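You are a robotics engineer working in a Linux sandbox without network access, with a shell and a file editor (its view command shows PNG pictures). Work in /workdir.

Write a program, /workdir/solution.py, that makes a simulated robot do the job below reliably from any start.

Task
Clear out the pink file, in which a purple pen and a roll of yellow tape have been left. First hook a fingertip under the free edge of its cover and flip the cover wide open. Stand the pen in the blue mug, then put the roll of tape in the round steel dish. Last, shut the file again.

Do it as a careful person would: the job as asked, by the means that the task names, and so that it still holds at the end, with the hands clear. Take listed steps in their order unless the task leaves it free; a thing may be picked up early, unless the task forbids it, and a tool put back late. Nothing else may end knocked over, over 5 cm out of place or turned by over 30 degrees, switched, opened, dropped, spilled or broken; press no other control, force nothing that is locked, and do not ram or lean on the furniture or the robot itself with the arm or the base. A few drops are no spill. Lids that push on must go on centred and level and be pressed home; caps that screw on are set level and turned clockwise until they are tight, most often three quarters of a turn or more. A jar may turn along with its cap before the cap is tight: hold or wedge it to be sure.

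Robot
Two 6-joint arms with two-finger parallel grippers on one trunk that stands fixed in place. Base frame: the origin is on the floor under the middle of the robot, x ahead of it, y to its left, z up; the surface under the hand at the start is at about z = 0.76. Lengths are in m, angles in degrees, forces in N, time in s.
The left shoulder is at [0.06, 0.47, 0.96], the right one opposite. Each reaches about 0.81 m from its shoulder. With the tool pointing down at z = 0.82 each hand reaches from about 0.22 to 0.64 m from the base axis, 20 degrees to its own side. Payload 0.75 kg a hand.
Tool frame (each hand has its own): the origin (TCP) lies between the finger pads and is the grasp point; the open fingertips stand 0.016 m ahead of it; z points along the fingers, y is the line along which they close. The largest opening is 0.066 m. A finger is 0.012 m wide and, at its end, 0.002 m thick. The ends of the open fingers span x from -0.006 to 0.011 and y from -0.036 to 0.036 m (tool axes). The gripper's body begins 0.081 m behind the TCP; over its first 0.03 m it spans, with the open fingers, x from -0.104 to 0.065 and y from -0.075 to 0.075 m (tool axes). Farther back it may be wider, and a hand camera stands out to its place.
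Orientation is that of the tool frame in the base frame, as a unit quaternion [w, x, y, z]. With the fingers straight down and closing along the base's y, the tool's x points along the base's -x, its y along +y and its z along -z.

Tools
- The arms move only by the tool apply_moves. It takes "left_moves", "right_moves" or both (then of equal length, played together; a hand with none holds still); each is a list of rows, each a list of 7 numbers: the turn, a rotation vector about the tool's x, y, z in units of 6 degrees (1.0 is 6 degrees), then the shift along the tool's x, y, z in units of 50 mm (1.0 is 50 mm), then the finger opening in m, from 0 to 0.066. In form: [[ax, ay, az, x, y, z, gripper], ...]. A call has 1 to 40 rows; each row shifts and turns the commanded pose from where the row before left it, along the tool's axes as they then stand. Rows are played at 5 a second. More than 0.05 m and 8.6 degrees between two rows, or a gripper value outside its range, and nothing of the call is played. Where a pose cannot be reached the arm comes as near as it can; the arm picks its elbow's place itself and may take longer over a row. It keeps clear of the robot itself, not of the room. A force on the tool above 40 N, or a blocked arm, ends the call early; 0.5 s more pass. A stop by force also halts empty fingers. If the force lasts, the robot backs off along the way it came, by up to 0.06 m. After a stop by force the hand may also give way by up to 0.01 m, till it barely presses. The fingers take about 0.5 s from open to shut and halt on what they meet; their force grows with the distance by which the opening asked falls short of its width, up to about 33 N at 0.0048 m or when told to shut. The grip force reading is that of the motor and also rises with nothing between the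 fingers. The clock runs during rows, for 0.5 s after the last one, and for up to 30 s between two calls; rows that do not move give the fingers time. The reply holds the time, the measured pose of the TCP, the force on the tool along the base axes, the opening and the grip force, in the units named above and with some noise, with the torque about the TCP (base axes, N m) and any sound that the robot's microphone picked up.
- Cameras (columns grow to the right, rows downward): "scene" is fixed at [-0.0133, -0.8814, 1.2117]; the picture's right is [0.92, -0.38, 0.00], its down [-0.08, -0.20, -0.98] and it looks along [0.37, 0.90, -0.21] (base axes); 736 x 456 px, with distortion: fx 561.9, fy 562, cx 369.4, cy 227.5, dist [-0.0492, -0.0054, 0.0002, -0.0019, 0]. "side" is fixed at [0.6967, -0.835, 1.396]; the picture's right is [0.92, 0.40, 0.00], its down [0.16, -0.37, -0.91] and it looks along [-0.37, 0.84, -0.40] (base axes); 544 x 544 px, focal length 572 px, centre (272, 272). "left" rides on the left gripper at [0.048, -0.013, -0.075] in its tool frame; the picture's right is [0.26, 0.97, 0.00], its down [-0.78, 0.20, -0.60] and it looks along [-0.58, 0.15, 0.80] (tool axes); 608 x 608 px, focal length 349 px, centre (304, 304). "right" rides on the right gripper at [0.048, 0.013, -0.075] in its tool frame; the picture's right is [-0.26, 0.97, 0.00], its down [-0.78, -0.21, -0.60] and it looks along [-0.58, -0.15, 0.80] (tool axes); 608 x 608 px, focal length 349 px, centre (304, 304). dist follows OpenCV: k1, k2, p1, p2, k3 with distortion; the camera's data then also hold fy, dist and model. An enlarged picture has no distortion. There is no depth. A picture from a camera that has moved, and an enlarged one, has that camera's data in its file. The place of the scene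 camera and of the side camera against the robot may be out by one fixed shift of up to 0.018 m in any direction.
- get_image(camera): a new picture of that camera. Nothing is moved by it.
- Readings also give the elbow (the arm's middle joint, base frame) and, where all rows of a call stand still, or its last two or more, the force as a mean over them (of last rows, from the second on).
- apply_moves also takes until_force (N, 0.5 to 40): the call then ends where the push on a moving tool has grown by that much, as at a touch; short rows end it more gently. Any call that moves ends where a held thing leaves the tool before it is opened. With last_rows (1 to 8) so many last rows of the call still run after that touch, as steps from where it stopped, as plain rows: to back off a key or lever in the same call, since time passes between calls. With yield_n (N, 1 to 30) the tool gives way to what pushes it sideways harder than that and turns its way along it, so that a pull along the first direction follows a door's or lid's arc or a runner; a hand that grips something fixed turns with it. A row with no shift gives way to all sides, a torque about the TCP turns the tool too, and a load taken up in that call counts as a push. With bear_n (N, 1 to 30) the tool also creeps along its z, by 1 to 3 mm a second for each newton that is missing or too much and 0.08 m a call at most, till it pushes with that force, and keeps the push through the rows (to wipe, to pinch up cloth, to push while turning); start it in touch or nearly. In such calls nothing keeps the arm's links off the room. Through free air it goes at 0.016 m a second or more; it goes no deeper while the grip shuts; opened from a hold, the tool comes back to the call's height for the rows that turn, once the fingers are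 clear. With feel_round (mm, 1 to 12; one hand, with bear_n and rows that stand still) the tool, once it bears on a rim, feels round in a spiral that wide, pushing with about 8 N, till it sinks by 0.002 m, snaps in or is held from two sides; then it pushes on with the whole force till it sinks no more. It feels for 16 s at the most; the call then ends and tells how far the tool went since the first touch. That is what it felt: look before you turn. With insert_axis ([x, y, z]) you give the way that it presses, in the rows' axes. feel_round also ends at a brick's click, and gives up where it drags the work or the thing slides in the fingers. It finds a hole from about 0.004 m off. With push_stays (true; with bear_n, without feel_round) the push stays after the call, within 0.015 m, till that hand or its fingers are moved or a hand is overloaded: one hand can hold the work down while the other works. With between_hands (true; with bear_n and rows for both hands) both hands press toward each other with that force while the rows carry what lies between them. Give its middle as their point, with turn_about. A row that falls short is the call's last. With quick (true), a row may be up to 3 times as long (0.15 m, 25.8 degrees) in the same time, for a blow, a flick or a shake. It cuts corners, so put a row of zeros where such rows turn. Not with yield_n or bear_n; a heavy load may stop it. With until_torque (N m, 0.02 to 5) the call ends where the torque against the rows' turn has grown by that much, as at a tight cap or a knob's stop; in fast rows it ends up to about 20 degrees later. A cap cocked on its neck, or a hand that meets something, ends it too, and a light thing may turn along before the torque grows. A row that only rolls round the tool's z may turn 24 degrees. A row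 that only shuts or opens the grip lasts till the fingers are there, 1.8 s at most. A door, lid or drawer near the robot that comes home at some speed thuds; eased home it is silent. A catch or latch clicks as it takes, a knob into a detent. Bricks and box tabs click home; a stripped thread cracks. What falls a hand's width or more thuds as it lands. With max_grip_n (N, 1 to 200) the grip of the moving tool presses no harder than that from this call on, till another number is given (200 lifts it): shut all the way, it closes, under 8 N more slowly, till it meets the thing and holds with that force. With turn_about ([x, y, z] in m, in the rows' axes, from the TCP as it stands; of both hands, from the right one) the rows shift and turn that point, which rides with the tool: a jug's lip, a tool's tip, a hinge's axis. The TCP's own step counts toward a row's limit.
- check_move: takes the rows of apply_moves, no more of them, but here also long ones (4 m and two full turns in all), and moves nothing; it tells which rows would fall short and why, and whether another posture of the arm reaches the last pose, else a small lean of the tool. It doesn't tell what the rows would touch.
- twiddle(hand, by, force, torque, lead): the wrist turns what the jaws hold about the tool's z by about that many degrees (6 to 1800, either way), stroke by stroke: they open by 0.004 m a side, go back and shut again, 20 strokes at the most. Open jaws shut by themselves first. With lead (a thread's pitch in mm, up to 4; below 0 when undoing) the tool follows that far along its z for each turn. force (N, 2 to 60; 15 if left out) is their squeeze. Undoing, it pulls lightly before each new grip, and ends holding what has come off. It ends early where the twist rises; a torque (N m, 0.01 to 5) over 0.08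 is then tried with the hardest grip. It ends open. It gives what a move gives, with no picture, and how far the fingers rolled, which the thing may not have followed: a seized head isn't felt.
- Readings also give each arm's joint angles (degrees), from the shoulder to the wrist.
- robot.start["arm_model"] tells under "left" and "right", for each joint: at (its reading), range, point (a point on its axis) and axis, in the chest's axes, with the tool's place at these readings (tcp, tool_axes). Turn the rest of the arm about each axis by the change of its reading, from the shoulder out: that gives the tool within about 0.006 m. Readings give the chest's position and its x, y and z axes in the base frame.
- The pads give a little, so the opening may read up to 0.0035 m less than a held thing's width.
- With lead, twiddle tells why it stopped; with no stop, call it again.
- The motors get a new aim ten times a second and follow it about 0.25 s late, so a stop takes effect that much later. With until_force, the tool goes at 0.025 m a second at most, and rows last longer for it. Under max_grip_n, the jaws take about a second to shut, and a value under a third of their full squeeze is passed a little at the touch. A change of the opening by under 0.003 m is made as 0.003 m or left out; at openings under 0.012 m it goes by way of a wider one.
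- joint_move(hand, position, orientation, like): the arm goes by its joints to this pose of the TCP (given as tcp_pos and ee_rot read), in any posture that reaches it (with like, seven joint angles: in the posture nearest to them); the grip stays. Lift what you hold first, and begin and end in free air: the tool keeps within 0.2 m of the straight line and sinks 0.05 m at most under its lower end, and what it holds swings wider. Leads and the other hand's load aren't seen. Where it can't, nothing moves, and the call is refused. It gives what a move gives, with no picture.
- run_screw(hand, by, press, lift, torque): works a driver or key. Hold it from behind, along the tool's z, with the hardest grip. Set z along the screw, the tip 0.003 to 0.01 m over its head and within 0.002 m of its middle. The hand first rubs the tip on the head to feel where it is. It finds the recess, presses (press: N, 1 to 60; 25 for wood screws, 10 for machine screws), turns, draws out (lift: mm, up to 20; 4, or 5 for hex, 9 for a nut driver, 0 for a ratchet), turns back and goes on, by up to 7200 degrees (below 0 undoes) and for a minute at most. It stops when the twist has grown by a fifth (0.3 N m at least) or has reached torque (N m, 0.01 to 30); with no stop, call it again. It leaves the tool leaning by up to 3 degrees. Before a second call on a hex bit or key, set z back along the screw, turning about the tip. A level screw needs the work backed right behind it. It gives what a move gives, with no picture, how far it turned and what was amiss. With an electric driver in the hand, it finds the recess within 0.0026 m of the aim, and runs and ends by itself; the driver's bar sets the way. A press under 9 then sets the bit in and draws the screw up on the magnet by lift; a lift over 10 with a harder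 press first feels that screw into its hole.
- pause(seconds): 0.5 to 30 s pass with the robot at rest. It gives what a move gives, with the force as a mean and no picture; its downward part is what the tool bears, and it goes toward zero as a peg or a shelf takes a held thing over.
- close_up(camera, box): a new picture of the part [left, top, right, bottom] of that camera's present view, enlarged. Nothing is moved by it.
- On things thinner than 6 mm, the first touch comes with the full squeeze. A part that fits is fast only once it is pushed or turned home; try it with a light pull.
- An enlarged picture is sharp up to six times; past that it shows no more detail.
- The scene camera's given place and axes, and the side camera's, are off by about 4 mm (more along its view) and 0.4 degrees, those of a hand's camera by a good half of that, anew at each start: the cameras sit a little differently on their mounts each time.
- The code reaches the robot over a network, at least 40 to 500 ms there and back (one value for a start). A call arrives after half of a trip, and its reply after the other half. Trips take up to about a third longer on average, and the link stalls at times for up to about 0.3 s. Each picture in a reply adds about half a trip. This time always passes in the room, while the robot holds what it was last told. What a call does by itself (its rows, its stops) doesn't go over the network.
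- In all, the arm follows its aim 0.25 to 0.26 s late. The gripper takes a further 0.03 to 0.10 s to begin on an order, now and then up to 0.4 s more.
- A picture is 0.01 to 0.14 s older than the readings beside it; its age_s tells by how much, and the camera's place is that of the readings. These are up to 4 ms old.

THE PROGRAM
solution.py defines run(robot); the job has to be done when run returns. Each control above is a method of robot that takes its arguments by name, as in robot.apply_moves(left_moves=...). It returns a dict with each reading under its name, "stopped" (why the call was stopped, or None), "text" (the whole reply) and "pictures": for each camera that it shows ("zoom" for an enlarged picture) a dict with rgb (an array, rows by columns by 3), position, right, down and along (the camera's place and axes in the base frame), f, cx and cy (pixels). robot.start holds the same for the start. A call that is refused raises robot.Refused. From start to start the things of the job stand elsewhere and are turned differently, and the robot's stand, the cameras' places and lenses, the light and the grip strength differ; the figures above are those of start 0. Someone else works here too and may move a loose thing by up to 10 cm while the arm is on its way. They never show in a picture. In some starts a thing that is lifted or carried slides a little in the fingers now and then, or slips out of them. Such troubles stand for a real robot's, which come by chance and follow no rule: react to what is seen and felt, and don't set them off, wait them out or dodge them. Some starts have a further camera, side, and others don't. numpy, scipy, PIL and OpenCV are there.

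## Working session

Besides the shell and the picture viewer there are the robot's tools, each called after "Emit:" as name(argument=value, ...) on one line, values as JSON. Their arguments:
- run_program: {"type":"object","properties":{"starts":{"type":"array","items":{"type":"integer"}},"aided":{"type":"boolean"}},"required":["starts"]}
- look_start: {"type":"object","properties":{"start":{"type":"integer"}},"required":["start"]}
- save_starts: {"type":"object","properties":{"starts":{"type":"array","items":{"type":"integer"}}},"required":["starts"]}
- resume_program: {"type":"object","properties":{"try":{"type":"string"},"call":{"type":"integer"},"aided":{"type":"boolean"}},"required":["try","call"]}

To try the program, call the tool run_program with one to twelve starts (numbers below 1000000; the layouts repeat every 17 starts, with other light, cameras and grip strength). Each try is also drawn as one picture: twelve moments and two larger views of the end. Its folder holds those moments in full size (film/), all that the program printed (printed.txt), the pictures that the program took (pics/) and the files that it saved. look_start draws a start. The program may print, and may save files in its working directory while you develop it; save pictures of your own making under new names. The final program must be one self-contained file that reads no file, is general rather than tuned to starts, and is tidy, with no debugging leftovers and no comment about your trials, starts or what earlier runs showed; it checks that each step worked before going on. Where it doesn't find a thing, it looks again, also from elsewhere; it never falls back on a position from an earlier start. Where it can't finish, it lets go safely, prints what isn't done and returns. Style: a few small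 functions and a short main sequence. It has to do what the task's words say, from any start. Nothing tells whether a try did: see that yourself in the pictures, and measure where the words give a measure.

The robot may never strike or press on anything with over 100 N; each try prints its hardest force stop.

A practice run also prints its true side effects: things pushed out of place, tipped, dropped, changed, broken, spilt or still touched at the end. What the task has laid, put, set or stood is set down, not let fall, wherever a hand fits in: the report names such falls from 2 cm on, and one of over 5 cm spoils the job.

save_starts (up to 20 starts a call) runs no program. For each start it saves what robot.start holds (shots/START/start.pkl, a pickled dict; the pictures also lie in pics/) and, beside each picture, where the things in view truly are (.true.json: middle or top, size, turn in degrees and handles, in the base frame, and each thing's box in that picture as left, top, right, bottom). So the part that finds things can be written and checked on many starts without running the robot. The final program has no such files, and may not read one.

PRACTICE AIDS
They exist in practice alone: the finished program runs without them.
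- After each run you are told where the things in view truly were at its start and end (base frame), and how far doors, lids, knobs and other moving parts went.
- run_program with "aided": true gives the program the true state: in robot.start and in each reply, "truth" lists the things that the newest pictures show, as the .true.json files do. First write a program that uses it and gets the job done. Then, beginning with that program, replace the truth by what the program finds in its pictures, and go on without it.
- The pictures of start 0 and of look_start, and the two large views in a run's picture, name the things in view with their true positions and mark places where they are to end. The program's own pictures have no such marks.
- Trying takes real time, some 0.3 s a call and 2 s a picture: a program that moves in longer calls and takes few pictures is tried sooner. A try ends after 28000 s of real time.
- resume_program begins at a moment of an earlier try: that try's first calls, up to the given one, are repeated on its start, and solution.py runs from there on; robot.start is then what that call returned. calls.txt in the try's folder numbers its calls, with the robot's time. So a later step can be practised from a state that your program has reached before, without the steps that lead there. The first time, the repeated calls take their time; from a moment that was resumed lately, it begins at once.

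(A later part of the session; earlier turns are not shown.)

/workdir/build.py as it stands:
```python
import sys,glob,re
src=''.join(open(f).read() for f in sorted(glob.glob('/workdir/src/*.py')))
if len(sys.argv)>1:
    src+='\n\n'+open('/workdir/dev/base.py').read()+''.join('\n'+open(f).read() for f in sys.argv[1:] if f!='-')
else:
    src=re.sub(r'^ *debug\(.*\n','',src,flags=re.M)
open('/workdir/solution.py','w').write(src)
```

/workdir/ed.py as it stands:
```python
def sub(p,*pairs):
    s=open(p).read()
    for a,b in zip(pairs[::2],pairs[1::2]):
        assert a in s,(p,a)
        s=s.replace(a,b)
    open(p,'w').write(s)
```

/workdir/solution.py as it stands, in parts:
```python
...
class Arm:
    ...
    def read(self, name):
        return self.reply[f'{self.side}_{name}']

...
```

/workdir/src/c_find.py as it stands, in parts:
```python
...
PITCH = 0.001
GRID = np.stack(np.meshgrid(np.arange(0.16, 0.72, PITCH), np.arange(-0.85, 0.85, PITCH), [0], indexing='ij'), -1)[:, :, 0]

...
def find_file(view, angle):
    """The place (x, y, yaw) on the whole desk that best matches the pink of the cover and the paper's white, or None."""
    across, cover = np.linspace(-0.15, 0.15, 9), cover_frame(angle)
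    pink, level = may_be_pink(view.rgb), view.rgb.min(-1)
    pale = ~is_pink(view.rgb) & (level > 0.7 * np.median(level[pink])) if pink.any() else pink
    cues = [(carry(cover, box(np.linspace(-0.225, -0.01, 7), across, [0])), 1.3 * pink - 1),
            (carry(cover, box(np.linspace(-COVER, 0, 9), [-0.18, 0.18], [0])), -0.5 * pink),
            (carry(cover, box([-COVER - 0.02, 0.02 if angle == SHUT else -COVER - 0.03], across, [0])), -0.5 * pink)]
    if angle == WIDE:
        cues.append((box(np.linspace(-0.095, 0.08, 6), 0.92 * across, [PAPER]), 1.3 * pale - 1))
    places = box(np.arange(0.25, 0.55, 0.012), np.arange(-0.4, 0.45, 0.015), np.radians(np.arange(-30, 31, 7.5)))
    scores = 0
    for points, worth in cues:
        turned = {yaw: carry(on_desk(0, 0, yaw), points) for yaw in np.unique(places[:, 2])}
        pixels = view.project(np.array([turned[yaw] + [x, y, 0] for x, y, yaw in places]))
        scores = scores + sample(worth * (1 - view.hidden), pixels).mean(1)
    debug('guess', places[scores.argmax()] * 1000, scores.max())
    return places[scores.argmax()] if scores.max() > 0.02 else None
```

```bash
cd /workdir && sed -n 520,980p solution.py
```

```text
        shades = view.rgb[view.hidden > 0]
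        grey = shades[shades.sum(1) <= np.percentile(shades.sum(1), 80)].mean(0)
        self.gain = FINGER_GREY * grey[1] / grey

    def find_fingers(self):
        """Measures the camera's place on the hand, from the dark fingertips against the cover."""
        view = self.look(masked=False)
        bright = view.rgb.sum(-1)
        dark = bright < 0.6 * np.median(bright[200:260, 250:350])
        tips = [finger(self.read('width'), side, 0.016) for side in (-1, 1)]
        spread = np.diag([0.0001] * 3 + [0.004] * 3) ** 2
        change, _, share = fit_outline(view, dark, self.mount, tips, [], spread, (25, 20, 10, 5, 3))
        if share < 0.5:
            raise Failed(f'the {self.side} camera does not make out its fingertips')
        self.mount = nudged(self.mount, change)


# ---------------------------------------------------------------- the desk

class Cell:
    """The robot and what it knows of the desk. Each look at the file also calibrates the arm that looks."""

    def __init__(self, robot):
        self.robot, self.right, self.left = robot, Arm(robot, 'right'), Arm(robot, 'left')
        self.place, self.angle = np.array([0.4, 0.0, 0.0]), SHUT
        self.spread = np.diag(np.r_[0, 0, 0, np.radians([2, 1, 1, 4, 2.5, 2] * 2)] ** 2)
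        self.obstacles = {}

    @property
    def file(self):
        return on_desk(*self.place)

    def guess_file(self, view):
        """Forgets the file's place and takes it roughly from this view."""
        place = find_file(view, self.angle)
        if place is not None:
            self.place = place
            self.spread[:3], self.spread[:, :3] = 0, 0
            self.spread[:3, :3] = np.diag([0.04, 0.04, 0.15]) ** 2
        return place is not None

    def fit_file(self, arm, view):
        """Corrects the file's place and the arm's joint offsets from the file's outline in a hand picture."""
        joints = slice(3, 9) if arm is self.right else slice(9, 15)
        state = np.r_[self.place, self.right.offsets, self.left.offsets]
        spread = self.spread + np.diag(np.r_[0.001, 0.001, 0.004, [0.002] * 12] ** 2)

        def camera(values):
            return np.linalg.inv(on_desk(*values[:3])) @ arm.where(values[joints]) @ arm.mount

        slope = np.array([gap(camera(state), camera(state + step)) for step in 1e-5 * np.eye(15)]).T / 1e-5
        doubt = slope @ spread @ slope.T + np.diag([0.001] * 3 + [0.0005] * 3) ** 2
        fits = [fit_outline(view, colour(view.rgb), camera(state), *file_parts(self.angle), doubt)
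                for colour in (is_pink, may_be_pink)]
        change, information, share = max(fits, key=lambda fit: fit[2])
        if share < 0.7 or change @ np.linalg.solve(doubt, change) > 40:
            return False
        gain = spread @ slope.T
        state = state + gain @ np.linalg.solve(doubt, change)
        self.spread = spread - gain @ information @ np.linalg.solve(np.eye(6) + doubt @ information, gain.T)
        self.place, self.right.offsets, self.left.offsets = np.split(state, [3, 9])
        view.frame = arm.where() @ arm.mount
        return True

    def look(self, arm):
        view = arm.look()
        self.fit_file(arm, view)
        return view

    def ground(self, points):
        """The height of the flat top under the points: the robot's stand, the paper, the file's board or the desk."""
        x, y, _ = carry(np.linalg.inv(self.file), points).T
        inset = np.minimum(HALF_X - abs(x), HALF_Y - abs(y))
        return np.select([points[..., 0] < STAND_EDGE, inset > 0.011, inset > 0],
                         [STAND_TOP, DESK + PAPER, DESK + BOARD], DESK)

    def has_room(self, goal, opening):
        """Whether the hand in this pose is clear of the open file and of all that stands around."""
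        points = carry(goal, hand_points(opening))
        x, y, _ = carry(np.linalg.inv(self.file), points).T
        cover = (x > HALF_X - 0.006) & (abs(y) < HALF_Y + 0.01)
        rings = (x > 0.06) & (abs(abs(y) - 0.04) < 0.012)
        tops = [self.ground(points), DESK + cover * (HINGE[2] + 0.18 * (x - HALF_X)), DESK + rings * 0.06]
        for centre, inner, outer in self.obstacles.values():
            tops.append(centre[2] * (inner <= apart(points, centre)) * (apart(points, centre) < outer))
        return (points[:, 2] > np.max(tops, axis=0) + 0.003).all()

    def usable(self, arm, goals, opening, away):
        """Those of the poses that have room and that the arm can get to from away(pose, distance)."""
        for goal in goals:
            way = [away(goal, distance) for distance in np.linspace(0, HOVER, 13)]
            if all(self.has_room(step, opening) for step in way) and all(map(arm.reaches, way[::4])):
                yield goal


def face(arm, target, distance):
    """Brings the hand's camera over a point, so that it shows between open fingers or ahead of shut ones."""
    ahead = distance * np.array([-0.45, 0, 0.9] if arm.load is None else [-0.05, 0, 1])
    for tilt, turn in box([5, 20, 35, 50], [0, 45, -45, 90, -90]):
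        heading = arm.heading(target) + turn
        goal = pointing(target, aim(heading, tilt), aim(heading + 90), ahead)
        if goal[0, 3] > STAND_EDGE and arm.reaches(goal):
            arm.go(goal)
            return True
    return False


def search(arm, find, guess, what):
    """Looks at the guessed point, and then ever farther around it, till find gives something."""
    spots = box([0.3, 0.46], np.arange(-0.6, 0.61, 0.15), [guess[2]])
    for spot in [guess] + sorted(spots, key=lambda spot: apart(spot, guess))[:9]:
        found = find() if face(arm, spot, 0.19) else None
        if found is not None:
            return found
    raise NotSeen(f'the {what} is not to be seen')


def park(arm):
    goal = pointing([0.3, arm.sign * 0.5, 1.15], -UP, aim(90))
    if np.abs(gap(arm.where(), goal)[3:]).max() > 0.05:
        arm.go(goal)


def use(cell, arm):
    """Gets the other arm out of this arm's way."""
    park(cell.left if arm is cell.right else cell.right)
    return arm


# ---------------------------------------------------------------- the file

# The right hand's way along the cover's free edge. For each angle of the cover: how far from the hinge
# the hand is, its heading and tilt, which finger bears the cover and how far behind its tip, and the opening.
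SWING = np.array([(SHUT, 0.226, 88, 34, -1, 0.015, OPEN),
                  (0, 0.224, 88, 60, -1, 0.016, OPEN),
                  (20, 0.222, 88, 70, -1, 0.017, OPEN),
                  (60, 0.22, 86, 72, -1, 0.018, OPEN),
                  (75, 0.18, 82, 73, -1, 0.038, 0.05),
                  (95, 0.11, 76, 73, 0, 0.042, 0.036),
                  (115, 0.1, 72, 72, 1, 0.042, 0.036),
                  (WIDE, 0.07, 68, 75, 1, 0.036, 0.05),
                  (185, 0.07, 68, 75, 1, 0.036, OPEN)])
BEYOND = SWING[-1, 0]
ANGLES = np.r_[np.arange(SHUT + 1, 0, 0.9), np.linspace(0, BEYOND, 75)]


def fork(cell, angle, shift=(0, 0, 0)):
    """The tool's pose for carrying the cover at this angle, shifted along the file's axes."""
    radius, heading, tilt, side, depth, opening = [np.interp(angle, SWING[:, 0], keys) for keys in SWING.T[1:]]
    edge = carry(cover_frame(angle), [-radius, -HALF_Y, 0]) + shift
    touch = [0.004, side * (opening / 2 + 0.091 * depth + 0.001), 0.016 - depth]
    return cell.file @ pointing(edge, aim(heading, tilt), cover_frame(np.clip(angle, 0, WIDE))[:3, 2], touch)


def swing(cell, angles):
    cell.right.move(*[fork(cell, angle) for angle in angles], openings=np.interp(angles, SWING[:, 0], SWING[:, 6]))


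def check_file(cell, arm):
    if not cell.fit_file(arm, arm.look()):
        raise Failed('the file is not where it was')


def locate_file(cell, arm):
    """Finds the file anew and gives the angle of its cover."""
    def find():
        view = arm.look()
        patch = box(np.linspace(-0.045, 0.045, 7), np.linspace(-0.1, 0.1, 7), [0])
        middle, beyond = carry(cell.file, patch + [0, 0, 0.03]), carry(cell.file, patch + [0.19, 0, 0.09])
        cell.angle = WIDE if view.share(is_pink, middle) < 0.5 < view.share(may_be_pink, beyond) else SHUT
        cell.spread[:3, :3] += np.diag([0.01, 0.01, 0.04]) ** 2
        found = cell.fit_file(arm, view) or cell.guess_file(view) and cell.fit_file(arm, view)
        return cell.angle if found else None

    return search(arm, find, carry(cell.file, [0.03, 0, 0.03]), 'file')


def calibrate(cell):
    """Finds the shut file and calibrates both hands on it."""
    cell.guess_file(View(cell.robot.get_image(camera='scene')['pictures']['scene']))
    for arm in (cell.left, cell.right):
        for _ in range(2):
            search(use(cell, arm), lambda: cell.guess_file(arm.look()) or None, carry(cell.file, 0.05 * UP), 'file')
        face(arm, carry(cell.file, [0.01, 0.02 * arm.sign, 0.05]), 0.145)
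        arm.find_fingers()
        check_file(cell, arm)


def open_file(cell):
    arm = use(cell, cell.right)
    if locate_file(cell, arm) == SHUT:
        arm.go(fork(cell, SHUT, [0, -0.04, 0.08]))
        check_file(cell, arm)
        arm.settle(fork(cell, SHUT, [0, -0.022, 0.02]))
        check_file(cell, arm)
        arm.settle(fork(cell, SHUT, [0, -0.012, 0.003]))
        arm.move(fork(cell, SHUT, [0, 0, 0.001]), speed=0.03)
        swing(cell, ANGLES)
        arm.move(fork(cell, BEYOND, [-0.02, -0.055, 0.01]), speed=0.08)
        arm.move(fork(cell, BEYOND, [-0.08, -0.08, 0.12]))
        if locate_file(cell, arm) == SHUT:
            raise Failed('the cover did not open')


def shut_file(cell):
    arm = use(cell, cell.right)
    if locate_file(cell, arm) == WIDE:
        arm.go(fork(cell, BEYOND, [-0.08, -0.08, 0.12]))
        check_file(cell, arm)
        arm.move(fork(cell, BEYOND, [-0.02, -0.055, 0.01]))
        check_file(cell, arm)
        arm.move(fork(cell, BEYOND), speed=0.06)
        swing(cell, ANGLES[::-1])
        arm.move(fork(cell, SHUT, [0, -0.014, 0.005]), speed=0.02)
        arm.move(fork(cell, SHUT, [0, -0.04, 0.08]))
        if locate_file(cell, arm) == WIDE:
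            raise Failed('the cover did not shut')


# ---------------------------------------------------------------- pen and tape

class Pen:
    """Held near its top by a hand that leans toward its point, and stood upright in the mug."""

    name, opening, widths, spare = 'pen', 0.03, (0.005, 0.015), (-0.01, 0.01)
    vessel, beside, depth, wall = 'mug', 0.3, MUG_RIM - MUG_FLOOR, (0, MUG_RADIUS + 0.04)
    body = box([-PEN_LENGTH / 2, PEN_LENGTH / 2], [-PEN_RADIUS, PEN_RADIUS], [0, 2 * PEN_RADIUS])
    find, find_vessel = staticmethod(find_pen), staticmethod(find_mug)

    def grips(self, arm, pen):
        for tilt in (30, 40, 20, 10):
            yield pen @ pointing([PEN_LENGTH / 2 - PEN_HOLD, 0, 0.0005], aim(0, tilt), aim(90), [0.0091, 0, 0.016])

    def releases(self, arm, floor, hold):
        for lean, turn in box([0, 15], [80, 60, 100, 40, 120, 20, 0, -30, -60, -90]):
            heading = arm.heading(floor) + turn * arm.sign
            point = [PEN_LENGTH / 2, 0, PEN_RADIUS]
            yield pointing(floor, aim(heading + 180, 90 - lean), aim(heading - 90), point) @ hold

    def sits_right(self, view, pen):
        """Whether the barrel begins and ends where it should on a pen in this pose."""
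        strips = [box(x + np.array([-0.002, 0, 0.002]), np.linspace(-0.008, 0.008, 9), [PEN_RADIUS])
                  for x in (-0.08, -0.05, 0.003, 0.1)]
        return [view.share(is_purple, carry(pen, strip)) > 0.1 for strip in strips] == [False, True, True, False]

    def is_in(self, view, rim):
        return view.share(is_purple, GRID[apart(GRID, rim) < MUG_RADIUS - 0.003] + rim[2] * UP) > 0.01


class CrampedPen(Pen):
    """Held wherever there is room for the hand, and laid down again with its point away from the arm."""

    def grips(self, arm, pen):
        for tilt, place, heading in box([0, -15, 15, -30, 30, -45], [0, 0.025, -0.025, 0.045, -0.045], [0, 180]):
            tip = [0.0091 if tilt > 0 else -0.0013, 0, 0.016]
            yield pen @ pointing([place, 0, 0.0005], aim(heading, tilt), aim(heading + 90), tip)

    def releases(self, arm, floor, hold):
        for turn in (30, 0, 60, -30):
            yield pose(floor, np.radians(arm.heading(floor) - turn * arm.sign) * UP) @ hold


class Tape:
    """Pinched by its wall and laid flat in the dish."""

    name, opening, widths, spare = 'tape', 0.04, (0.009, 0.024), (-0.02, -0.09)
    vessel, beside, depth, wall = 'dish', -0.3, DISH_RIM - DISH_FLOOR, (DISH_RADIUS - 0.012, DISH_RADIUS + 0.006)
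    body = np.array([0.031 * aim(heading) + z * UP for heading in range(0, 360, 30) for z in (0, TAPE_HEIGHT)])
    find, find_vessel = staticmethod(find_tape), staticmethod(find_dish)

    def grips(self, arm, tape):
        for tilt, turn, side in box([5, 15, 25, 35, 45], [0, 20, -20, 40, -40], [-arm.sign, arm.sign]):
            heading = arm.heading(tape[:3, 3]) + turn
            place = carry(tape, side * TAPE_WALL * aim(heading + 90) + 0.015 * UP)
            yield pointing(place, aim(heading, tilt), aim(heading + 90), [0.0035, 0, 0.004])

    def releases(self, arm, floor, hold):
        for turn in (0, 30, -30, 60, -60, 90, -90, 120, -120, 150, -150, 180):
            yaw = arm.heading(floor) + turn + 90 - bearing(hold[:3, 1])
            yield pose(floor, np.radians(yaw) * UP) @ hold

    def sits_right(self, view, tape):
        return view.share(is_yellow, carry(tape, 0.85 * self.body)) > 0.25

    def is_in(self, view, rim):
        tape = find_tape(view, DESK + DISH_FLOOR)
        return tape is not None and apart(tape[:3, 3], rim) < 0.035


def see(cell, arm, item):
    """The item's pose on the paper or on the desk in a new picture, or None."""
    view = cell.look(arm)
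    for ground in (DESK + PAPER, DESK):
        found = item.find(view, ground)
        if found is not None and abs(cell.ground(found[:3, 3]) - ground) < 0.005:
            return found
    return None


def locate_vessel(cell, arm, item):
    """The middle of the vessel's rim, as seen from right over it."""
    known = cell.obstacles.get(item.vessel)
    guess = carry(cell.file, [0, item.beside, 0.06]) if known is None else known[0]
    for _ in range(4):
        rim = search(arm, lambda: item.find_vessel(cell.look(arm)), guess, item.vessel)
        cell.obstacles[item.vessel] = (rim, *item.wall)
        if apart(rim, guess) < 0.02:
            return rim
        guess = rim
    raise Failed(f'the {item.vessel} is not seen twice in one place')


def is_stowed(cell, arm, item, rim):
    """Whether the item shows in the vessel, from where the hand is or from a second side."""
    aside = rim + 0.06 * aim(arm.heading(rim) + 40 * arm.sign)
    return item.is_in(arm.look(), rim) or face(arm, aside, 0.19) and item.is_in(arm.look(), rim)


def plan_release(cell, arm, item, floor, hold):
    return next(cell.usable(arm, item.releases(arm, floor, hold), item.opening, raised), None)


def plan_grip(cell, arm, item, found, floor):
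    """A grip on the item with which it can also be set down on that floor, or None."""
    grips = cell.usable(arm, item.grips(arm, found), item.opening, backed)
    return next((grip for grip in grips
                 if plan_release(cell, arm, item, floor, np.linalg.inv(found) @ grip) is not None), None)


def check_held(arm, item):
    if not item.widths[0] < arm.read('width') < item.widths[1]:
        raise Failed(f'the {item.name} is not in the hand')


def check_place(arm, item, place):
    if not item.sits_right(arm.look(masked=False), place):
        raise Failed(f'the {item.name} has shifted')


def pick(cell, arm, item, found, floor):
    """Takes the item, looking again on the way down, and gives the tool's pose in the item's frame."""
    for distance in (HOVER, 0.06, 0.03):
        goal = plan_grip(cell, arm, item, found, floor)
        if goal is None:
            raise Failed(f'the {arm.side} hand finds no way to take the {item.name}')
        if distance > 0.03:
            arm.go(backed(goal, distance))
            before, found = found, see(cell, arm, item)
            if found is None or apart(found[:3, 3], before[:3, 3]) > 0.015:
                raise Failed(f'the {item.name} is not where it was')
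    arm.grip(item.opening)
    arm.settle(backed(goal, 0.03))
    check_place(arm, item, found)
    arm.settle(goal)
    arm.grip(0, max_grip_n=20)
    check_held(arm, item)
    hold = np.linalg.inv(found) @ goal
    arm.load, arm.taken_at = carry(np.linalg.inv(hold), item.body), goal
    arm.move(raised(goal, 0.01), raised(backed(goal, HOVER), 0.01), speed=0.1)
    check_held(arm, item)
    return hold


def take(cell, arms, item, floor):
    """Picks the item up with the first arm that can bring it to that floor. Gives arm and hold, or None."""
    for arm in arms:
        with contextlib.suppress(NotSeen):
            found = search(use(cell, arm), lambda: see(cell, arm, item), carry(cell.file, [0.03, 0, PAPER]), item.name)
            if plan_grip(cell, arm, item, found, floor) is not None:
                return arm, pick(cell, arm, item, found, floor)
    return None


def set_down(arm, goal, opening):
    """Comes down to the pose from over it, lets go and rises again."""
    arm.move(raised(goal, 0.02), speed=0.1)
    arm.move(goal, speed=0.03)
    arm.grip(opening)
    arm.load = None
    arm.move(raised(goal, HOVER), speed=0.1)
    arm.grip(OPEN)


def put(cell, arm, item, hold, floor):
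    goal = plan_release(cell, arm, item, floor, hold)
    if goal is None:
        raise Failed(f'the {arm.side} hand finds no way to set the {item.name} down')
    arm.go(raised(goal, HOVER))
    check_held(arm, item)
    check_place(arm, item, arm.where() @ np.linalg.inv(hold))
    set_down(arm, goal, item.opening)


def lay_free(cell, arms, item):
    """Moves the item to a spare place on the paper, where it is easy to take, if a hand can get at it."""
    floor = carry(cell.file, [*item.spare, PAPER + 0.002])
    taken = take(cell, arms, item, floor)
    if taken:
        put(cell, taken[0], item, taken[1], floor)
    return taken is not None


def put_away(cell, item, cramped):
    """Puts the item in its vessel with the arm on that side, or with the other one if only that can."""
    arms = (cell.left, cell.right) if item.beside > 0 else (cell.right, cell.left)
    locate_file(cell, use(cell, arms[0]))
    rim = locate_vessel(cell, arms[0], item)
    if is_stowed(cell, arms[0], item, rim):
        return
    floor = rim - item.depth * UP
    taken = take(cell, arms, item, floor) or lay_free(cell, arms, cramped) and take(cell, arms, item, floor)
    if not taken:
        raise Failed(f'the {item.name} is not seen where a hand can take it')
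    arm, hold = taken
    put(cell, arm, item, hold, locate_vessel(cell, arm, item) - item.depth * UP)
    if not is_stowed(cell, arm, item, locate_vessel(cell, arm, item)):
        raise Failed(f'the {item.name} is not in the {item.vessel}')


# ---------------------------------------------------------------- the job

def let_go(arm):
    """Lays back what the hand still holds, or draws the empty hand out of where it is."""
    tool = arm.where()
    if arm.load is not None and arm.read('width') > 0.004:
        arm.move(arm.above(tool))
        arm.go(raised(arm.taken_at, HOVER))
        set_down(arm, arm.taken_at, arm.read('width') + 0.02)
    elif tool[2, 3] < TRAVEL:
        arm.grip(max(arm.opening, 0.03))
        arm.move(backed(tool, 0.06), speed=0.08)
        arm.move(arm.above(arm.where()))
    arm.load = None
    arm.grip(OPEN)


def attempt(cell, step, *arguments):
    """Tries a step several times, from a safe state each time, and tells whether it worked."""
    for _ in range(5):
        try:
            step(cell, *arguments)
            return True
        except (Failed, cell.robot.Refused) as trouble:
            print(f'Trouble: {trouble}.')
        for arm in (cell.left, cell.right):
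            with contextlib.suppress(Failed, cell.robot.Refused):
                let_go(arm)
    return False


def run(robot):
    cell = Cell(robot)
    steps = [('find the file', calibrate), ('open the file', open_file),
             ('stand the pen in the mug', put_away, Pen(), CrampedPen()),
             ('put the tape in the dish', put_away, Tape(), Tape()), ('shut the file', shut_file)]
    while steps and attempt(cell, *steps[0][1:]):
        steps.pop(0)
    for arm in (cell.left, cell.right):
        with contextlib.suppress(Failed, robot.Refused):
            park(arm)
    print('Not done: ' + ', '.join(step[0] for step in steps) + '.' if steps else 'All done.')
```

```bash
cd /workdir && awk 'length>120{print FILENAME": "FNR": "length}' solution.py; grep -nE "debug|pickle|keep\(|open\(|truth|start [0-9]" solution.py; python3 - <<'E'
import ast,re,collections
s=open('solution.py').read()
t=ast.parse(s)
names=collections.Counter(re.findall(r'[A-Za-z_][A-Za-z_0-9]*',s))
for n in ast.walk(t):
    if isinstance(n,(ast.FunctionDef,ast.ClassDef)) and names[n.name]<2: print('unused',n.name)
    if isinstance(n,ast.Name) and isinstance(n.ctx,ast.Store) and names[n.id]<2: print('unused var',n.id)
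    if isinstance(n,ast.Attribute) and isinstance(n.ctx,ast.Store) and names[n.attr]<2: print('unused attr',n.attr)
E
python3 -m pyflakes solution.py 2>&1 | head
```

```text
solution.py: 260: 122
solution.py: 334: 121
unused run
python3.13: No module named pyflakes
```

```bash
cd /workdir && python3 - <<'E'
from ed import sub
sub('src/c_find.py',
"GRID = np.stack(np.meshgrid(np.arange(0.16, 0.72, PITCH), np.arange(-0.85, 0.85, PITCH), [0], indexing='ij'), -1)[:, :, 0]",
"GRID = np.moveaxis(np.mgrid[0.16:0.72:PITCH, -0.85:0.85:PITCH, 0:1], 0, -1)[:, :, 0]")
sub('src/c_find.py',
"\"\"\"The place (x, y, yaw) on the whole desk that best matches the pink of the cover and the paper's white, or None.\"\"\"",
"\"\"\"The place (x, y, yaw) on the desk that best matches the cover's pink and the paper's white, or None.\"\"\"")
E
python3 build.py && python3 - <<'E'
import numpy as np, solution as s
P=0.001
G=np.stack(np.meshgrid(np.arange(0.16, 0.72, P), np.arange(-0.85, 0.85, P), [0], indexing='ij'), -1)[:, :, 0]
print(G.shape, s.GRID.shape, np.abs(G-s.GRID).max(), s.GRID.dtype)
E
awk 'length>120{print FILENAME": "FNR": "length}' solution.py; sed -n 118,128p solution.py; md5sum solution.py
```

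```text
(560, 1700, 3) (560, 1700, 3) 1.5543122344752192e-15 float64


def cover_frame(angle):
    """The cover in the file's frame: it runs from the hinge along -x, its outside faces +z."""
    return pose(HINGE, [0, np.radians(angle), 0])


def file_parts(angle):
    """The file's pink as convex parts, and the paper that hides some of it, in the file's frame."""
    sides = [-HALF_Y, HALF_Y]
    parts = [box([-HALF_X, HALF_X], sides, [0, BOARD]), box([HALF_X - BOARD, HALF_X], sides, [0, 0.075]),
2b4b1f6d52d4ba7259a680a0e8d0e6d2  solution.py
```

```bash
cd /workdir && cat build.py && python3 - <<'E'
s=open('build.py').read()
print(repr(open('src/a_geom.py').read()[-80:]), repr(open('src/b_vision.py').read()[:100]))
E
```

```text
import sys,glob,re
src=''.join(open(f).read() for f in sorted(glob.glob('/workdir/src/*.py')))
if len(sys.argv)>1:
    src+='\n\n'+open('/workdir/dev/base.py').read()+''.join('\n'+open(f).read() for f in sys.argv[1:] if f!='-')
else:
    src=re.sub(r'^ *debug\(.*\n','',src,flags=re.M)
open('/workdir/solution.py','w').write(src)
'    return parts, [box([-0.104, 0.1], [-0.151, 0.151], [PAPER - 0.001, PAPER])]\n' '\n# ---------------------------------------------------------------- pictures\n\nclass View:\n    """A p'
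```

```bash
cd /workdir && sed -i '1i\\' src/b_vision.py && python3 build.py && python3 -m py_compile solution.py && grep -n -B3 -A2 "^# ------" solution.py | head -70; md5sum solution.py
```

```text
36-    """A move was not begun, since the arm cannot make it."""
37-
38-
39:# ---------------------------------------------------------------- geometry
40-
41-def pose(position=(0, 0, 0), turn=(0, 0, 0)):
--
132-    return parts, [box([-0.104, 0.1], [-0.151, 0.151], [PAPER - 0.001, PAPER])]
133-
134-
135:# ---------------------------------------------------------------- pictures
136-
137-class View:
--
255-    return change, weighted @ slope.T, (np.abs(offsets) < 2).sum() / seen.sum()
256-
257-
258:# ---------------------------------------------------------------- finding things
259-
260-PITCH = 0.001
--
350-    return places[scores.argmax()] if scores.max() > 0.02 else None
351-
352-
353:# ---------------------------------------------------------------- arms
354-
355-class Arm:
--
535-        self.mount = nudged(self.mount, change)
536-
537-
538:# ---------------------------------------------------------------- the desk
539-
540-class Cell:
--
647-    return arm
648-
649-
650:# ---------------------------------------------------------------- the file
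651-
652-# The right hand's way along the cover's free edge. For each angle of the cover: how far from the hinge
--
737-            raise Failed('the cover did not shut')
738-
739-
740:# ---------------------------------------------------------------- pen and tape
741-
742-class Pen:
--
937-        raise Failed(f'the {item.name} is not in the {item.vessel}')
938-
939-
940:# ---------------------------------------------------------------- the job
941-
942-def let_go(arm):
1d185a050ebf0d937b172a1caf396bea  solution.py
```

Emit:
run_program(starts=[1000,1001,1002,1003,1004,1005,1006,1007,1008,1009,1010,1011], aided=false)

```text
start 1000: the program ran to its end; ended at 240 s after 132 calls; force stops 0; side effects: none; picture: runs/025_start1000/film.png
truly, at the start (base frame, m): file cover middle [0.371, 0.15, 0.807], turned to -14.5 degrees (shut -15.0, open 170.0); mug blue top [0.453, 0.505, 0.767], turned -169.0 degrees; insulating tape middle [0.435, 0.055, 0.785], turned -90.0 degrees; parts dish top [0.305, -0.172, 0.774], turned 124.0 degrees; spiral notebook middle [0.31, -0.41, 0.765], turned 6.0 degrees; lever arch file middle [0.37, 0.15, 0.797], turned -180.0 degrees
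truly, at the end (base frame, m): file cover middle [0.372, 0.154, 0.807], turned to -14.5 degrees (shut -15.0, open 170.0); pen middle [0.441, 0.524, 0.834], turned -58.0 degrees; mug blue top [0.453, 0.505, 0.767], turned -169.0 degrees; insulating tape middle [0.306, -0.172, 0.783], turned -60.0 degrees; parts dish top [0.305, -0.172, 0.774], turned 125.0 degrees; mug middle [0.435, 0.502, 0.807], turned -169.0 degrees; spiral notebook middle [0.31, -0.41, 0.765], turned 6.0 degrees
truly, parts that move: file cover turns from -15 (shut) to 170 (open) degrees: -14.5 at the start, -14.5 to 170 on the way, -14.5 at the end; left monitor power button slides from 0 (shut) to 2 (open) mm: -0 at the start, -0 to -0 on the way, -0 at the end; annunciator reset button slides from 0 (shut) to 4 (open) mm: -0 at the start, -0 to -0 on the way, -0 at the end
All done.

start 1001: the program ran to its end; ended at 260 s after 160 calls; force stops 0; side effects: none; picture: runs/025_start1001/film.png
truly, at the start (base frame, m): file cover middle [0.371, 0.15, 0.807], turned to -14.5 degrees (shut -15.0, open 170.0); mug blue top [0.311, 0.387, 0.767], turned 120.0 degrees; insulating tape middle [0.435, 0.055, 0.785], turned -90.0 degrees; parts dish top [0.421, -0.177, 0.774], turned -56.0 degrees; mug middle [0.302, 0.403, 0.807], turned 120.0 degrees; spiral notebook middle [0.31, -0.41, 0.765], turned 6.0 degrees; lever arch file middle [0.37, 0.15, 0.797], turned -180.0 degrees
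truly, at the end (base frame, m): file cover middle [0.374, 0.155, 0.807], turned to -14.5 degrees (shut -15.0, open 170.0); pen middle [0.294, 0.374, 0.834], turned 17.0 degrees; mug blue top [0.311, 0.387, 0.767], turned 120.0 degrees; insulating tape middle [0.425, -0.176, 0.783], turned -106.0 degrees; parts dish top [0.421, -0.177, 0.774], turned -56.0 degrees; mug middle [0.302, 0.403, 0.807], turned 120.0 degrees; spiral notebook middle [0.31, -0.41, 0.765], turned 6.0 degrees
truly, parts that move: file cover turns from -15 (shut) to 170 (open) degrees: -14.5 at the start, -14.5 to 170 on the way, -14.5 at the end; left monitor power button slides from 0 (shut) to 2 (open) mm: -0 at the start, -0 to -0 on the way, -0 at the end
Trouble: the left arm was stopped: stopped in row 7 (left hand): the held thing left the tool; the commanded pose is now the measured one.
All done.

start 1002: the program ran to its end; ended at 222 s after 127 calls; force stops 0; side effects: none; picture: runs/025_start1002/film.png
truly, at the start (base frame, m): file cover middle [0.371, 0.1, 0.807], turned to -14.5 degrees (shut -15.0, open 170.0); mug blue top [0.368, 0.348, 0.767], turned 0.0 degrees; insulating tape middle [0.435, 0.005, 0.785], turned -90.0 degrees; parts dish top [0.294, -0.188, 0.774], turned -163.0 degrees; mug middle [0.386, 0.348, 0.807], turned 0.0 degrees; steel parts dish middle [0.294, -0.188, 0.781], turned -163.0 degrees; lever arch file middle [0.37, 0.1, 0.797], turned 180.0 degrees
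truly, at the end (base frame, m): file cover middle [0.372, 0.108, 0.807], turned to -14.5 degrees (shut -15.0, open 170.0); pen middle [0.352, 0.331, 0.835], turned 34.0 degrees; mug blue top [0.368, 0.348, 0.767], turned 0.0 degrees; insulating tape middle [0.295, -0.182, 0.783], turned -92.0 degrees; parts dish top [0.294, -0.188, 0.774], turned -163.0 degrees; mug middle [0.386, 0.348, 0.807], turned 0.0 degrees; spiral notebook middle [0.31, -0.46, 0.765], turned 6.0 degrees
truly, parts that move: file cover turns from -15 (shut) to 170 (open) degrees: -14.5 at the start, -14.5 to 170 on the way, -14.5 at the end; left monitor power button slides from 0 (shut) to 2 (open) mm: -0 at the start, -0 to -0 on the way, -0 at the end
All done.

start 1003: the program ran to its end; ended at 230 s after 125 calls; force stops 0; side effects: none; picture: runs/025_start1003/film.png
truly, at the start (base frame, m): file cover middle [0.371, 0.15, 0.807], turned to -14.5 degrees (shut -15.0, open 170.0); mug blue top [0.394, 0.441, 0.767], turned -90.0 degrees; insulating tape middle [0.435, 0.055, 0.785], turned -90.0 degrees; parts dish top [0.372, -0.147, 0.774], turned -147.0 degrees; spiral notebook middle [0.31, -0.41, 0.765], turned 6.0 degrees; mug middle [0.394, 0.423, 0.807], turned -90.0 degrees; lever arch file middle [0.37, 0.15, 0.797], turned -180.0 degrees
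truly, at the end (base frame, m): file cover middle [0.371, 0.153, 0.807], turned to -14.5 degrees (shut -15.0, open 170.0); pen middle [0.376, 0.454, 0.834], turned -38.0 degrees; mug blue top [0.394, 0.441, 0.767], turned -90.0 degrees; insulating tape middle [0.374, -0.148, 0.783], turned -99.0 degrees; parts dish top [0.372, -0.147, 0.774], turned -147.0 degrees; mug middle [0.394, 0.423, 0.807], turned -90.0 degrees; spiral notebook middle [0.31, -0.41, 0.765], turned 6.0 degrees
truly, parts that move: file cover turns from -15 (shut) to 170 (open) degrees: -14.5 at the start, -14.5 to 170 on the way, -14.5 at the end; left monitor power button slides from 0 (shut) to 2 (open) mm: -0 at the start, -0 to -0 on the way, -0 at the end
All done.

start 1004: the program ran to its end; ended at 304 s after 152 calls; force stops 0; side effects: none; picture: runs/025_start1004/film.png
truly, at the start (base frame, m): file cover middle [0.371, 0.15, 0.807], turned to -14.5 degrees (shut -15.0, open 170.0); mug blue top [0.313, 0.448, 0.767], turned 101.0 degrees; insulating tape middle [0.435, 0.055, 0.785], turned -90.0 degrees; parts dish top [0.263, -0.145, 0.774], turned 22.0 degrees; spiral notebook middle [0.31, -0.41, 0.765], turned 6.0 degrees; mug middle [0.31, 0.466, 0.807], turned 101.0 degrees; lever arch file middle [0.37, 0.15, 0.797], turned -180.0 degrees
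truly, at the end (base frame, m): file cover middle [0.371, 0.153, 0.807], turned to -14.5 degrees (shut -15.0, open 170.0); pen middle [0.304, 0.468, 0.833], turned -68.0 degrees; mug blue top [0.313, 0.448, 0.767], turned 101.0 degrees; insulating tape middle [0.268, -0.142, 0.783], turned -56.0 degrees; parts dish top [0.263, -0.145, 0.774], turned 23.0 degrees; mug middle [0.31, 0.466, 0.807], turned 101.0 degrees; spiral notebook middle [0.31, -0.41, 0.765], turned 6.0 degrees
truly, parts that move: file cover turns from -15 (shut) to 170 (open) degrees: -14.5 at the start, -14.5 to 170 on the way, -14.5 at the end; left monitor power button slides from 0 (shut) to 2 (open) mm: -0 at the start, -0 to -0 on the way, -0 at the end
Trouble: the pen has shifted.
All done.

start 1005: the program ran to its end; ended at 221 s after 131 calls; force stops 0; side effects: none; picture: runs/025_start1005/film.png
truly, at the start (base frame, m): file cover middle [0.371, -0.15, 0.807], turned to -14.5 degrees (shut -15.0, open 170.0); mug blue top [0.314, 0.154, 0.767], turned -30.0 degrees; insulating tape middle [0.435, -0.245, 0.785], turned -90.0 degrees; parts dish top [0.375, -0.419, 0.774], turned -6.0 degrees; steel parts dish middle [0.375, -0.419, 0.781], turned -6.0 degrees
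truly, at the end (base frame, m): file cover middle [0.371, -0.144, 0.807], turned to -14.5 degrees (shut -15.0, open 170.0); pen middle [0.309, 0.147, 0.826], turned 30.0 degrees; mug blue top [0.314, 0.154, 0.767], turned -30.0 degrees; insulating tape middle [0.379, -0.416, 0.783], turned -115.0 degrees; parts dish top [0.375, -0.419, 0.774], turned -6.0 degrees; steel parts dish middle [0.375, -0.419, 0.781], turned -6.0 degrees; spiral notebook middle [0.31, -0.71, 0.765], turned 6.0 degrees; standby battery middle [0.53, 0.39, 0.788], turned -87.0 degrees
truly, parts that move: file cover turns from -15 (shut) to 170 (open) degrees: -14.5 at the start, -14.5 to 170 on the way, -14.5 at the end; left monitor power button slides from 0 (shut) to 2 (open) mm: -0 at the start, -0 to -0 on the way, -0 at the end
All done.

start 1006: the program ran to its end; ended at 220 s after 131 calls; force stops 0; side effects: none; picture: runs/025_start1006/film.png
truly, at the start (base frame, m): file cover middle [0.371, -0.15, 0.807], turned to -14.5 degrees (shut -15.0, open 170.0); mug blue top [0.422, 0.175, 0.767], turned -48.0 degrees; insulating tape middle [0.435, -0.245, 0.785], turned -90.0 degrees; parts dish top [0.416, -0.427, 0.774], turned 24.0 degrees; lever arch file middle [0.37, -0.15, 0.797], turned -180.0 degrees; steel parts dish middle [0.416, -0.427, 0.781], turned 24.0 degrees; standby battery middle [0.53, 0.39, 0.788], turned -87.0 degrees
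truly, at the end (base frame, m): file cover middle [0.371, -0.145, 0.807], turned to -14.5 degrees (shut -15.0, open 170.0); pen middle [0.402, 0.164, 0.835], turned 27.0 degrees; mug blue top [0.422, 0.175, 0.767], turned -47.0 degrees; insulating tape middle [0.419, -0.425, 0.783], turned -114.0 degrees; parts dish top [0.416, -0.427, 0.774], turned 24.0 degrees; steel parts dish middle [0.416, -0.427, 0.781], turned 24.0 degrees; spiral notebook middle [0.31, -0.71, 0.765], turned 6.0 degrees; standby battery middle [0.53, 0.39, 0.788], turned -87.0 degrees
truly, parts that move: file cover turns from -15 (shut) to 170 (open) degrees: -14.5 at the start, -14.5 to 170 on the way, -14.5 at the end; left monitor power button slides from 0 (shut) to 2 (open) mm: -0 at the start, -0 to -0 on the way, -0 at the end; annunciator reset button slides from 0 (shut) to 4 (open) mm: -0 at the start, -0 to -0 on the way, -0 at the end
All done.

start 1007: the program ran to its end; ended at 292 s after 150 calls; force stops 0; side effects: none; picture: runs/025_start1007/film.png
truly, at the start (base frame, m): file cover middle [0.371, 0.15, 0.807], turned to -14.5 degrees (shut -15.0, open 170.0); mug blue top [0.425, 0.447, 0.767], turned 20.0 degrees; insulating tape middle [0.435, 0.055, 0.785], turned -90.0 degrees; parts dish top [0.409, -0.117, 0.774], turned 179.0 degrees; spiral notebook middle [0.31, -0.41, 0.765], turned 6.0 degrees; mug middle [0.442, 0.453, 0.807], turned 20.0 degrees; lever arch file middle [0.37, 0.15, 0.797], turned -180.0 degrees
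truly, at the end (base frame, m): file cover middle [0.371, 0.153, 0.807], turned to -14.5 degrees (shut -15.0, open 170.0); pen middle [0.434, 0.467, 0.834], turned -110.0 degrees; mug blue top [0.425, 0.447, 0.767], turned 20.0 degrees; insulating tape middle [0.41, -0.114, 0.783], turned -90.0 degrees; parts dish top [0.409, -0.117, 0.774], turned 179.0 degrees; mug middle [0.442, 0.453, 0.807], turned 20.0 degrees; spiral notebook middle [0.31, -0.41, 0.765], turned 6.0 degrees
truly, parts that move: file cover turns from -15 (shut) to 170 (open) degrees: -14.5 at the start, -14.5 to 170 on the way, -14.5 at the end; left monitor power button slides from 0 (shut) to 2 (open) mm: -0 at the start, -0 to -0 on the way, -0 at the end
Trouble: the pen has shifted.
All done.

start 1008: the program ran to its end; ended at 211 s after 132 calls; force stops 0; side effects: none; picture: runs/025_start1008/film.png
truly, at the start (base frame, m): file cover middle [0.371, -0.15, 0.807], turned to -14.5 degrees (shut -15.0, open 170.0); mug blue top [0.344, 0.097, 0.767], turned 162.0 degrees; insulating tape middle [0.435, -0.245, 0.785], turned -90.0 degrees; parts dish top [0.432, -0.48, 0.774], turned -78.0 degrees; lever arch file middle [0.37, -0.15, 0.797], turned 180.0 degrees; standby battery middle [0.53, 0.39, 0.788], turned -87.0 degrees; steel parts dish middle [0.432, -0.48, 0.781], turned -78.0 degrees
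truly, at the end (base frame, m): file cover middle [0.371, -0.145, 0.807], turned to -14.5 degrees (shut -15.0, open 170.0); pen middle [0.338, 0.093, 0.825], turned 35.0 degrees; mug blue top [0.344, 0.097, 0.767], turned 162.0 degrees; insulating tape middle [0.437, -0.477, 0.783], turned -124.0 degrees; parts dish top [0.432, -0.48, 0.774], turned -78.0 degrees; steel parts dish middle [0.432, -0.48, 0.781], turned -78.0 degrees; spiral notebook middle [0.31, -0.71, 0.765], turned 6.0 degrees
truly, parts that move: file cover turns from -15 (shut) to 170 (open) degrees: -14.5 at the start, -14.5 to 170 on the way, -14.5 at the end; left monitor power button slides from 0 (shut) to 2 (open) mm: -0 at the start, -0 to -0 on the way, -0 at the end
All done.

start 1009: the program ran to its end; ended at 308 s after 152 calls; force stops 0; side effects: none; picture: runs/025_start1009/film.png
truly, at the start (base frame, m): file cover middle [0.371, 0.15, 0.807], turned to -14.5 degrees (shut -15.0, open 170.0); mug blue top [0.438, 0.469, 0.767], turned -83.0 degrees; insulating tape middle [0.435, 0.055, 0.785], turned -90.0 degrees; parts dish top [0.412, -0.125, 0.774], turned 0.0 degrees; spiral notebook middle [0.31, -0.41, 0.765], turned 6.0 degrees; lever arch file middle [0.37, 0.15, 0.797], turned -180.0 degrees
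truly, at the end (base frame, m): file cover middle [0.374, 0.152, 0.807], turned to -14.5 degrees (shut -15.0, open 170.0); pen middle [0.445, 0.476, 0.825], turned -100.0 degrees; mug blue top [0.438, 0.469, 0.767], turned -83.0 degrees; insulating tape middle [0.413, -0.124, 0.783], turned -90.0 degrees; parts dish top [0.412, -0.125, 0.774], turned 0.0 degrees; mug middle [0.44, 0.451, 0.807], turned -83.0 degrees; spiral notebook middle [0.31, -0.41, 0.765], turned 6.0 degrees
truly, parts that move: file cover turns from -15 (shut) to 170 (open) degrees: -14.5 at the start, -14.5 to 170 on the way, -14.5 at the end; left monitor power button slides from 0 (shut) to 2 (open) mm: -0 at the start, -0 to -0 on the way, -0 at the end; annunciator reset button slides from 0 (shut) to 4 (open) mm: -0 at the start, -0 to -0 on the way, -0 at the end
Trouble: the left arm was stopped: stopped in row 5 (left hand): the held thing left the tool; the commanded pose is now the measured one.
All done.

start 1010: the program ran to its end; ended at 399 s after 227 calls; force stops 1, the hardest at 40 N; side effects: none; picture: runs/025_start1010/film.png
truly, at the start (base frame, m): file cover middle [0.371, 0.2, 0.807], turned to -14.5 degrees (shut -15.0, open 170.0); mug blue top [0.345, 0.544, 0.767], turned -159.0 degrees; insulating tape middle [0.435, 0.105, 0.785], turned -90.0 degrees; parts dish top [0.355, -0.119, 0.774], turned -1.0 degrees; spiral notebook middle [0.31, -0.36, 0.765], turned 6.0 degrees; mug middle [0.328, 0.538, 0.807], turned -159.0 degrees; lever arch file middle [0.37, 0.2, 0.797], turned -180.0 degrees
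truly, at the end (base frame, m): file cover middle [0.603, 0.228, 0.856], turned to 170.0 degrees (shut -15.0, open 170.0); pen middle [0.34, 0.552, 0.825], turned -52.0 degrees; mug blue top [0.345, 0.544, 0.767], turned -159.0 degrees; insulating tape middle [0.355, -0.123, 0.783], turned -65.0 degrees; parts dish top [0.355, -0.119, 0.774], turned -1.0 degrees; mug middle [0.328, 0.538, 0.807], turned -159.0 degrees; spiral notebook middle [0.31, -0.36, 0.765], turned 6.0 degrees
truly, parts that move: file cover turns from -15 (shut) to 170 (open) degrees: -14.5 at the start, -14.5 to 170 on the way, 170 at the end; left monitor power button slides from 0 (shut) to 2 (open) mm: -0 at the start, -0 to -0 on the way, -0 at the end
Trouble: the pen has shifted.
Trouble: the right arm was stopped: stopped in row 15 (right hand): the force on the tool passed its limit at 40 N (the readings are from after the stop); the commanded pose is now the measured one.
Trouble: the cover did not shut.
Trouble: the right arm cannot follow its path.
Trouble: the right arm cannot follow its path.
Trouble: the right arm cannot follow its path.
Not done: shut the file.

start 1011: the program ran to its end; ended at 221 s after 128 calls; force stops 0; side effects: none; picture: runs/025_start1011/film.png
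truly, at the start (base frame, m): file cover middle [0.371, 0.15, 0.807], turned to -14.5 degrees (shut -15.0, open 170.0); mug blue top [0.38, 0.495, 0.767], turned -31.0 degrees; insulating tape middle [0.435, 0.055, 0.785], turned -90.0 degrees; parts dish top [0.338, -0.183, 0.774], turned 78.0 degrees; spiral notebook middle [0.31, -0.41, 0.765], turned 6.0 degrees; mug middle [0.395, 0.486, 0.807], turned -31.0 degrees; lever arch file middle [0.37, 0.15, 0.797], turned -180.0 degrees
truly, at the end (base frame, m): file cover middle [0.371, 0.153, 0.807], turned to -14.5 degrees (shut -15.0, open 170.0); pen middle [0.367, 0.514, 0.834], turned -55.0 degrees; mug blue top [0.38, 0.495, 0.767], turned -31.0 degrees; insulating tape middle [0.344, -0.183, 0.783], turned -72.0 degrees; parts dish top [0.338, -0.183, 0.774], turned 78.0 degrees; mug middle [0.395, 0.486, 0.807], turned -31.0 degrees; spiral notebook middle [0.31, -0.41, 0.765], turned 6.0 degrees
truly, parts that move: file cover turns from -15 (shut) to 170 (open) degrees: -14.5 at the start, -14.5 to 170 on the way, -14.5 at the end; left monitor power button slides from 0 (shut) to 2 (open) mm: -0 at the start, -0 to -0 on the way, -0 at the end
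All done.
```

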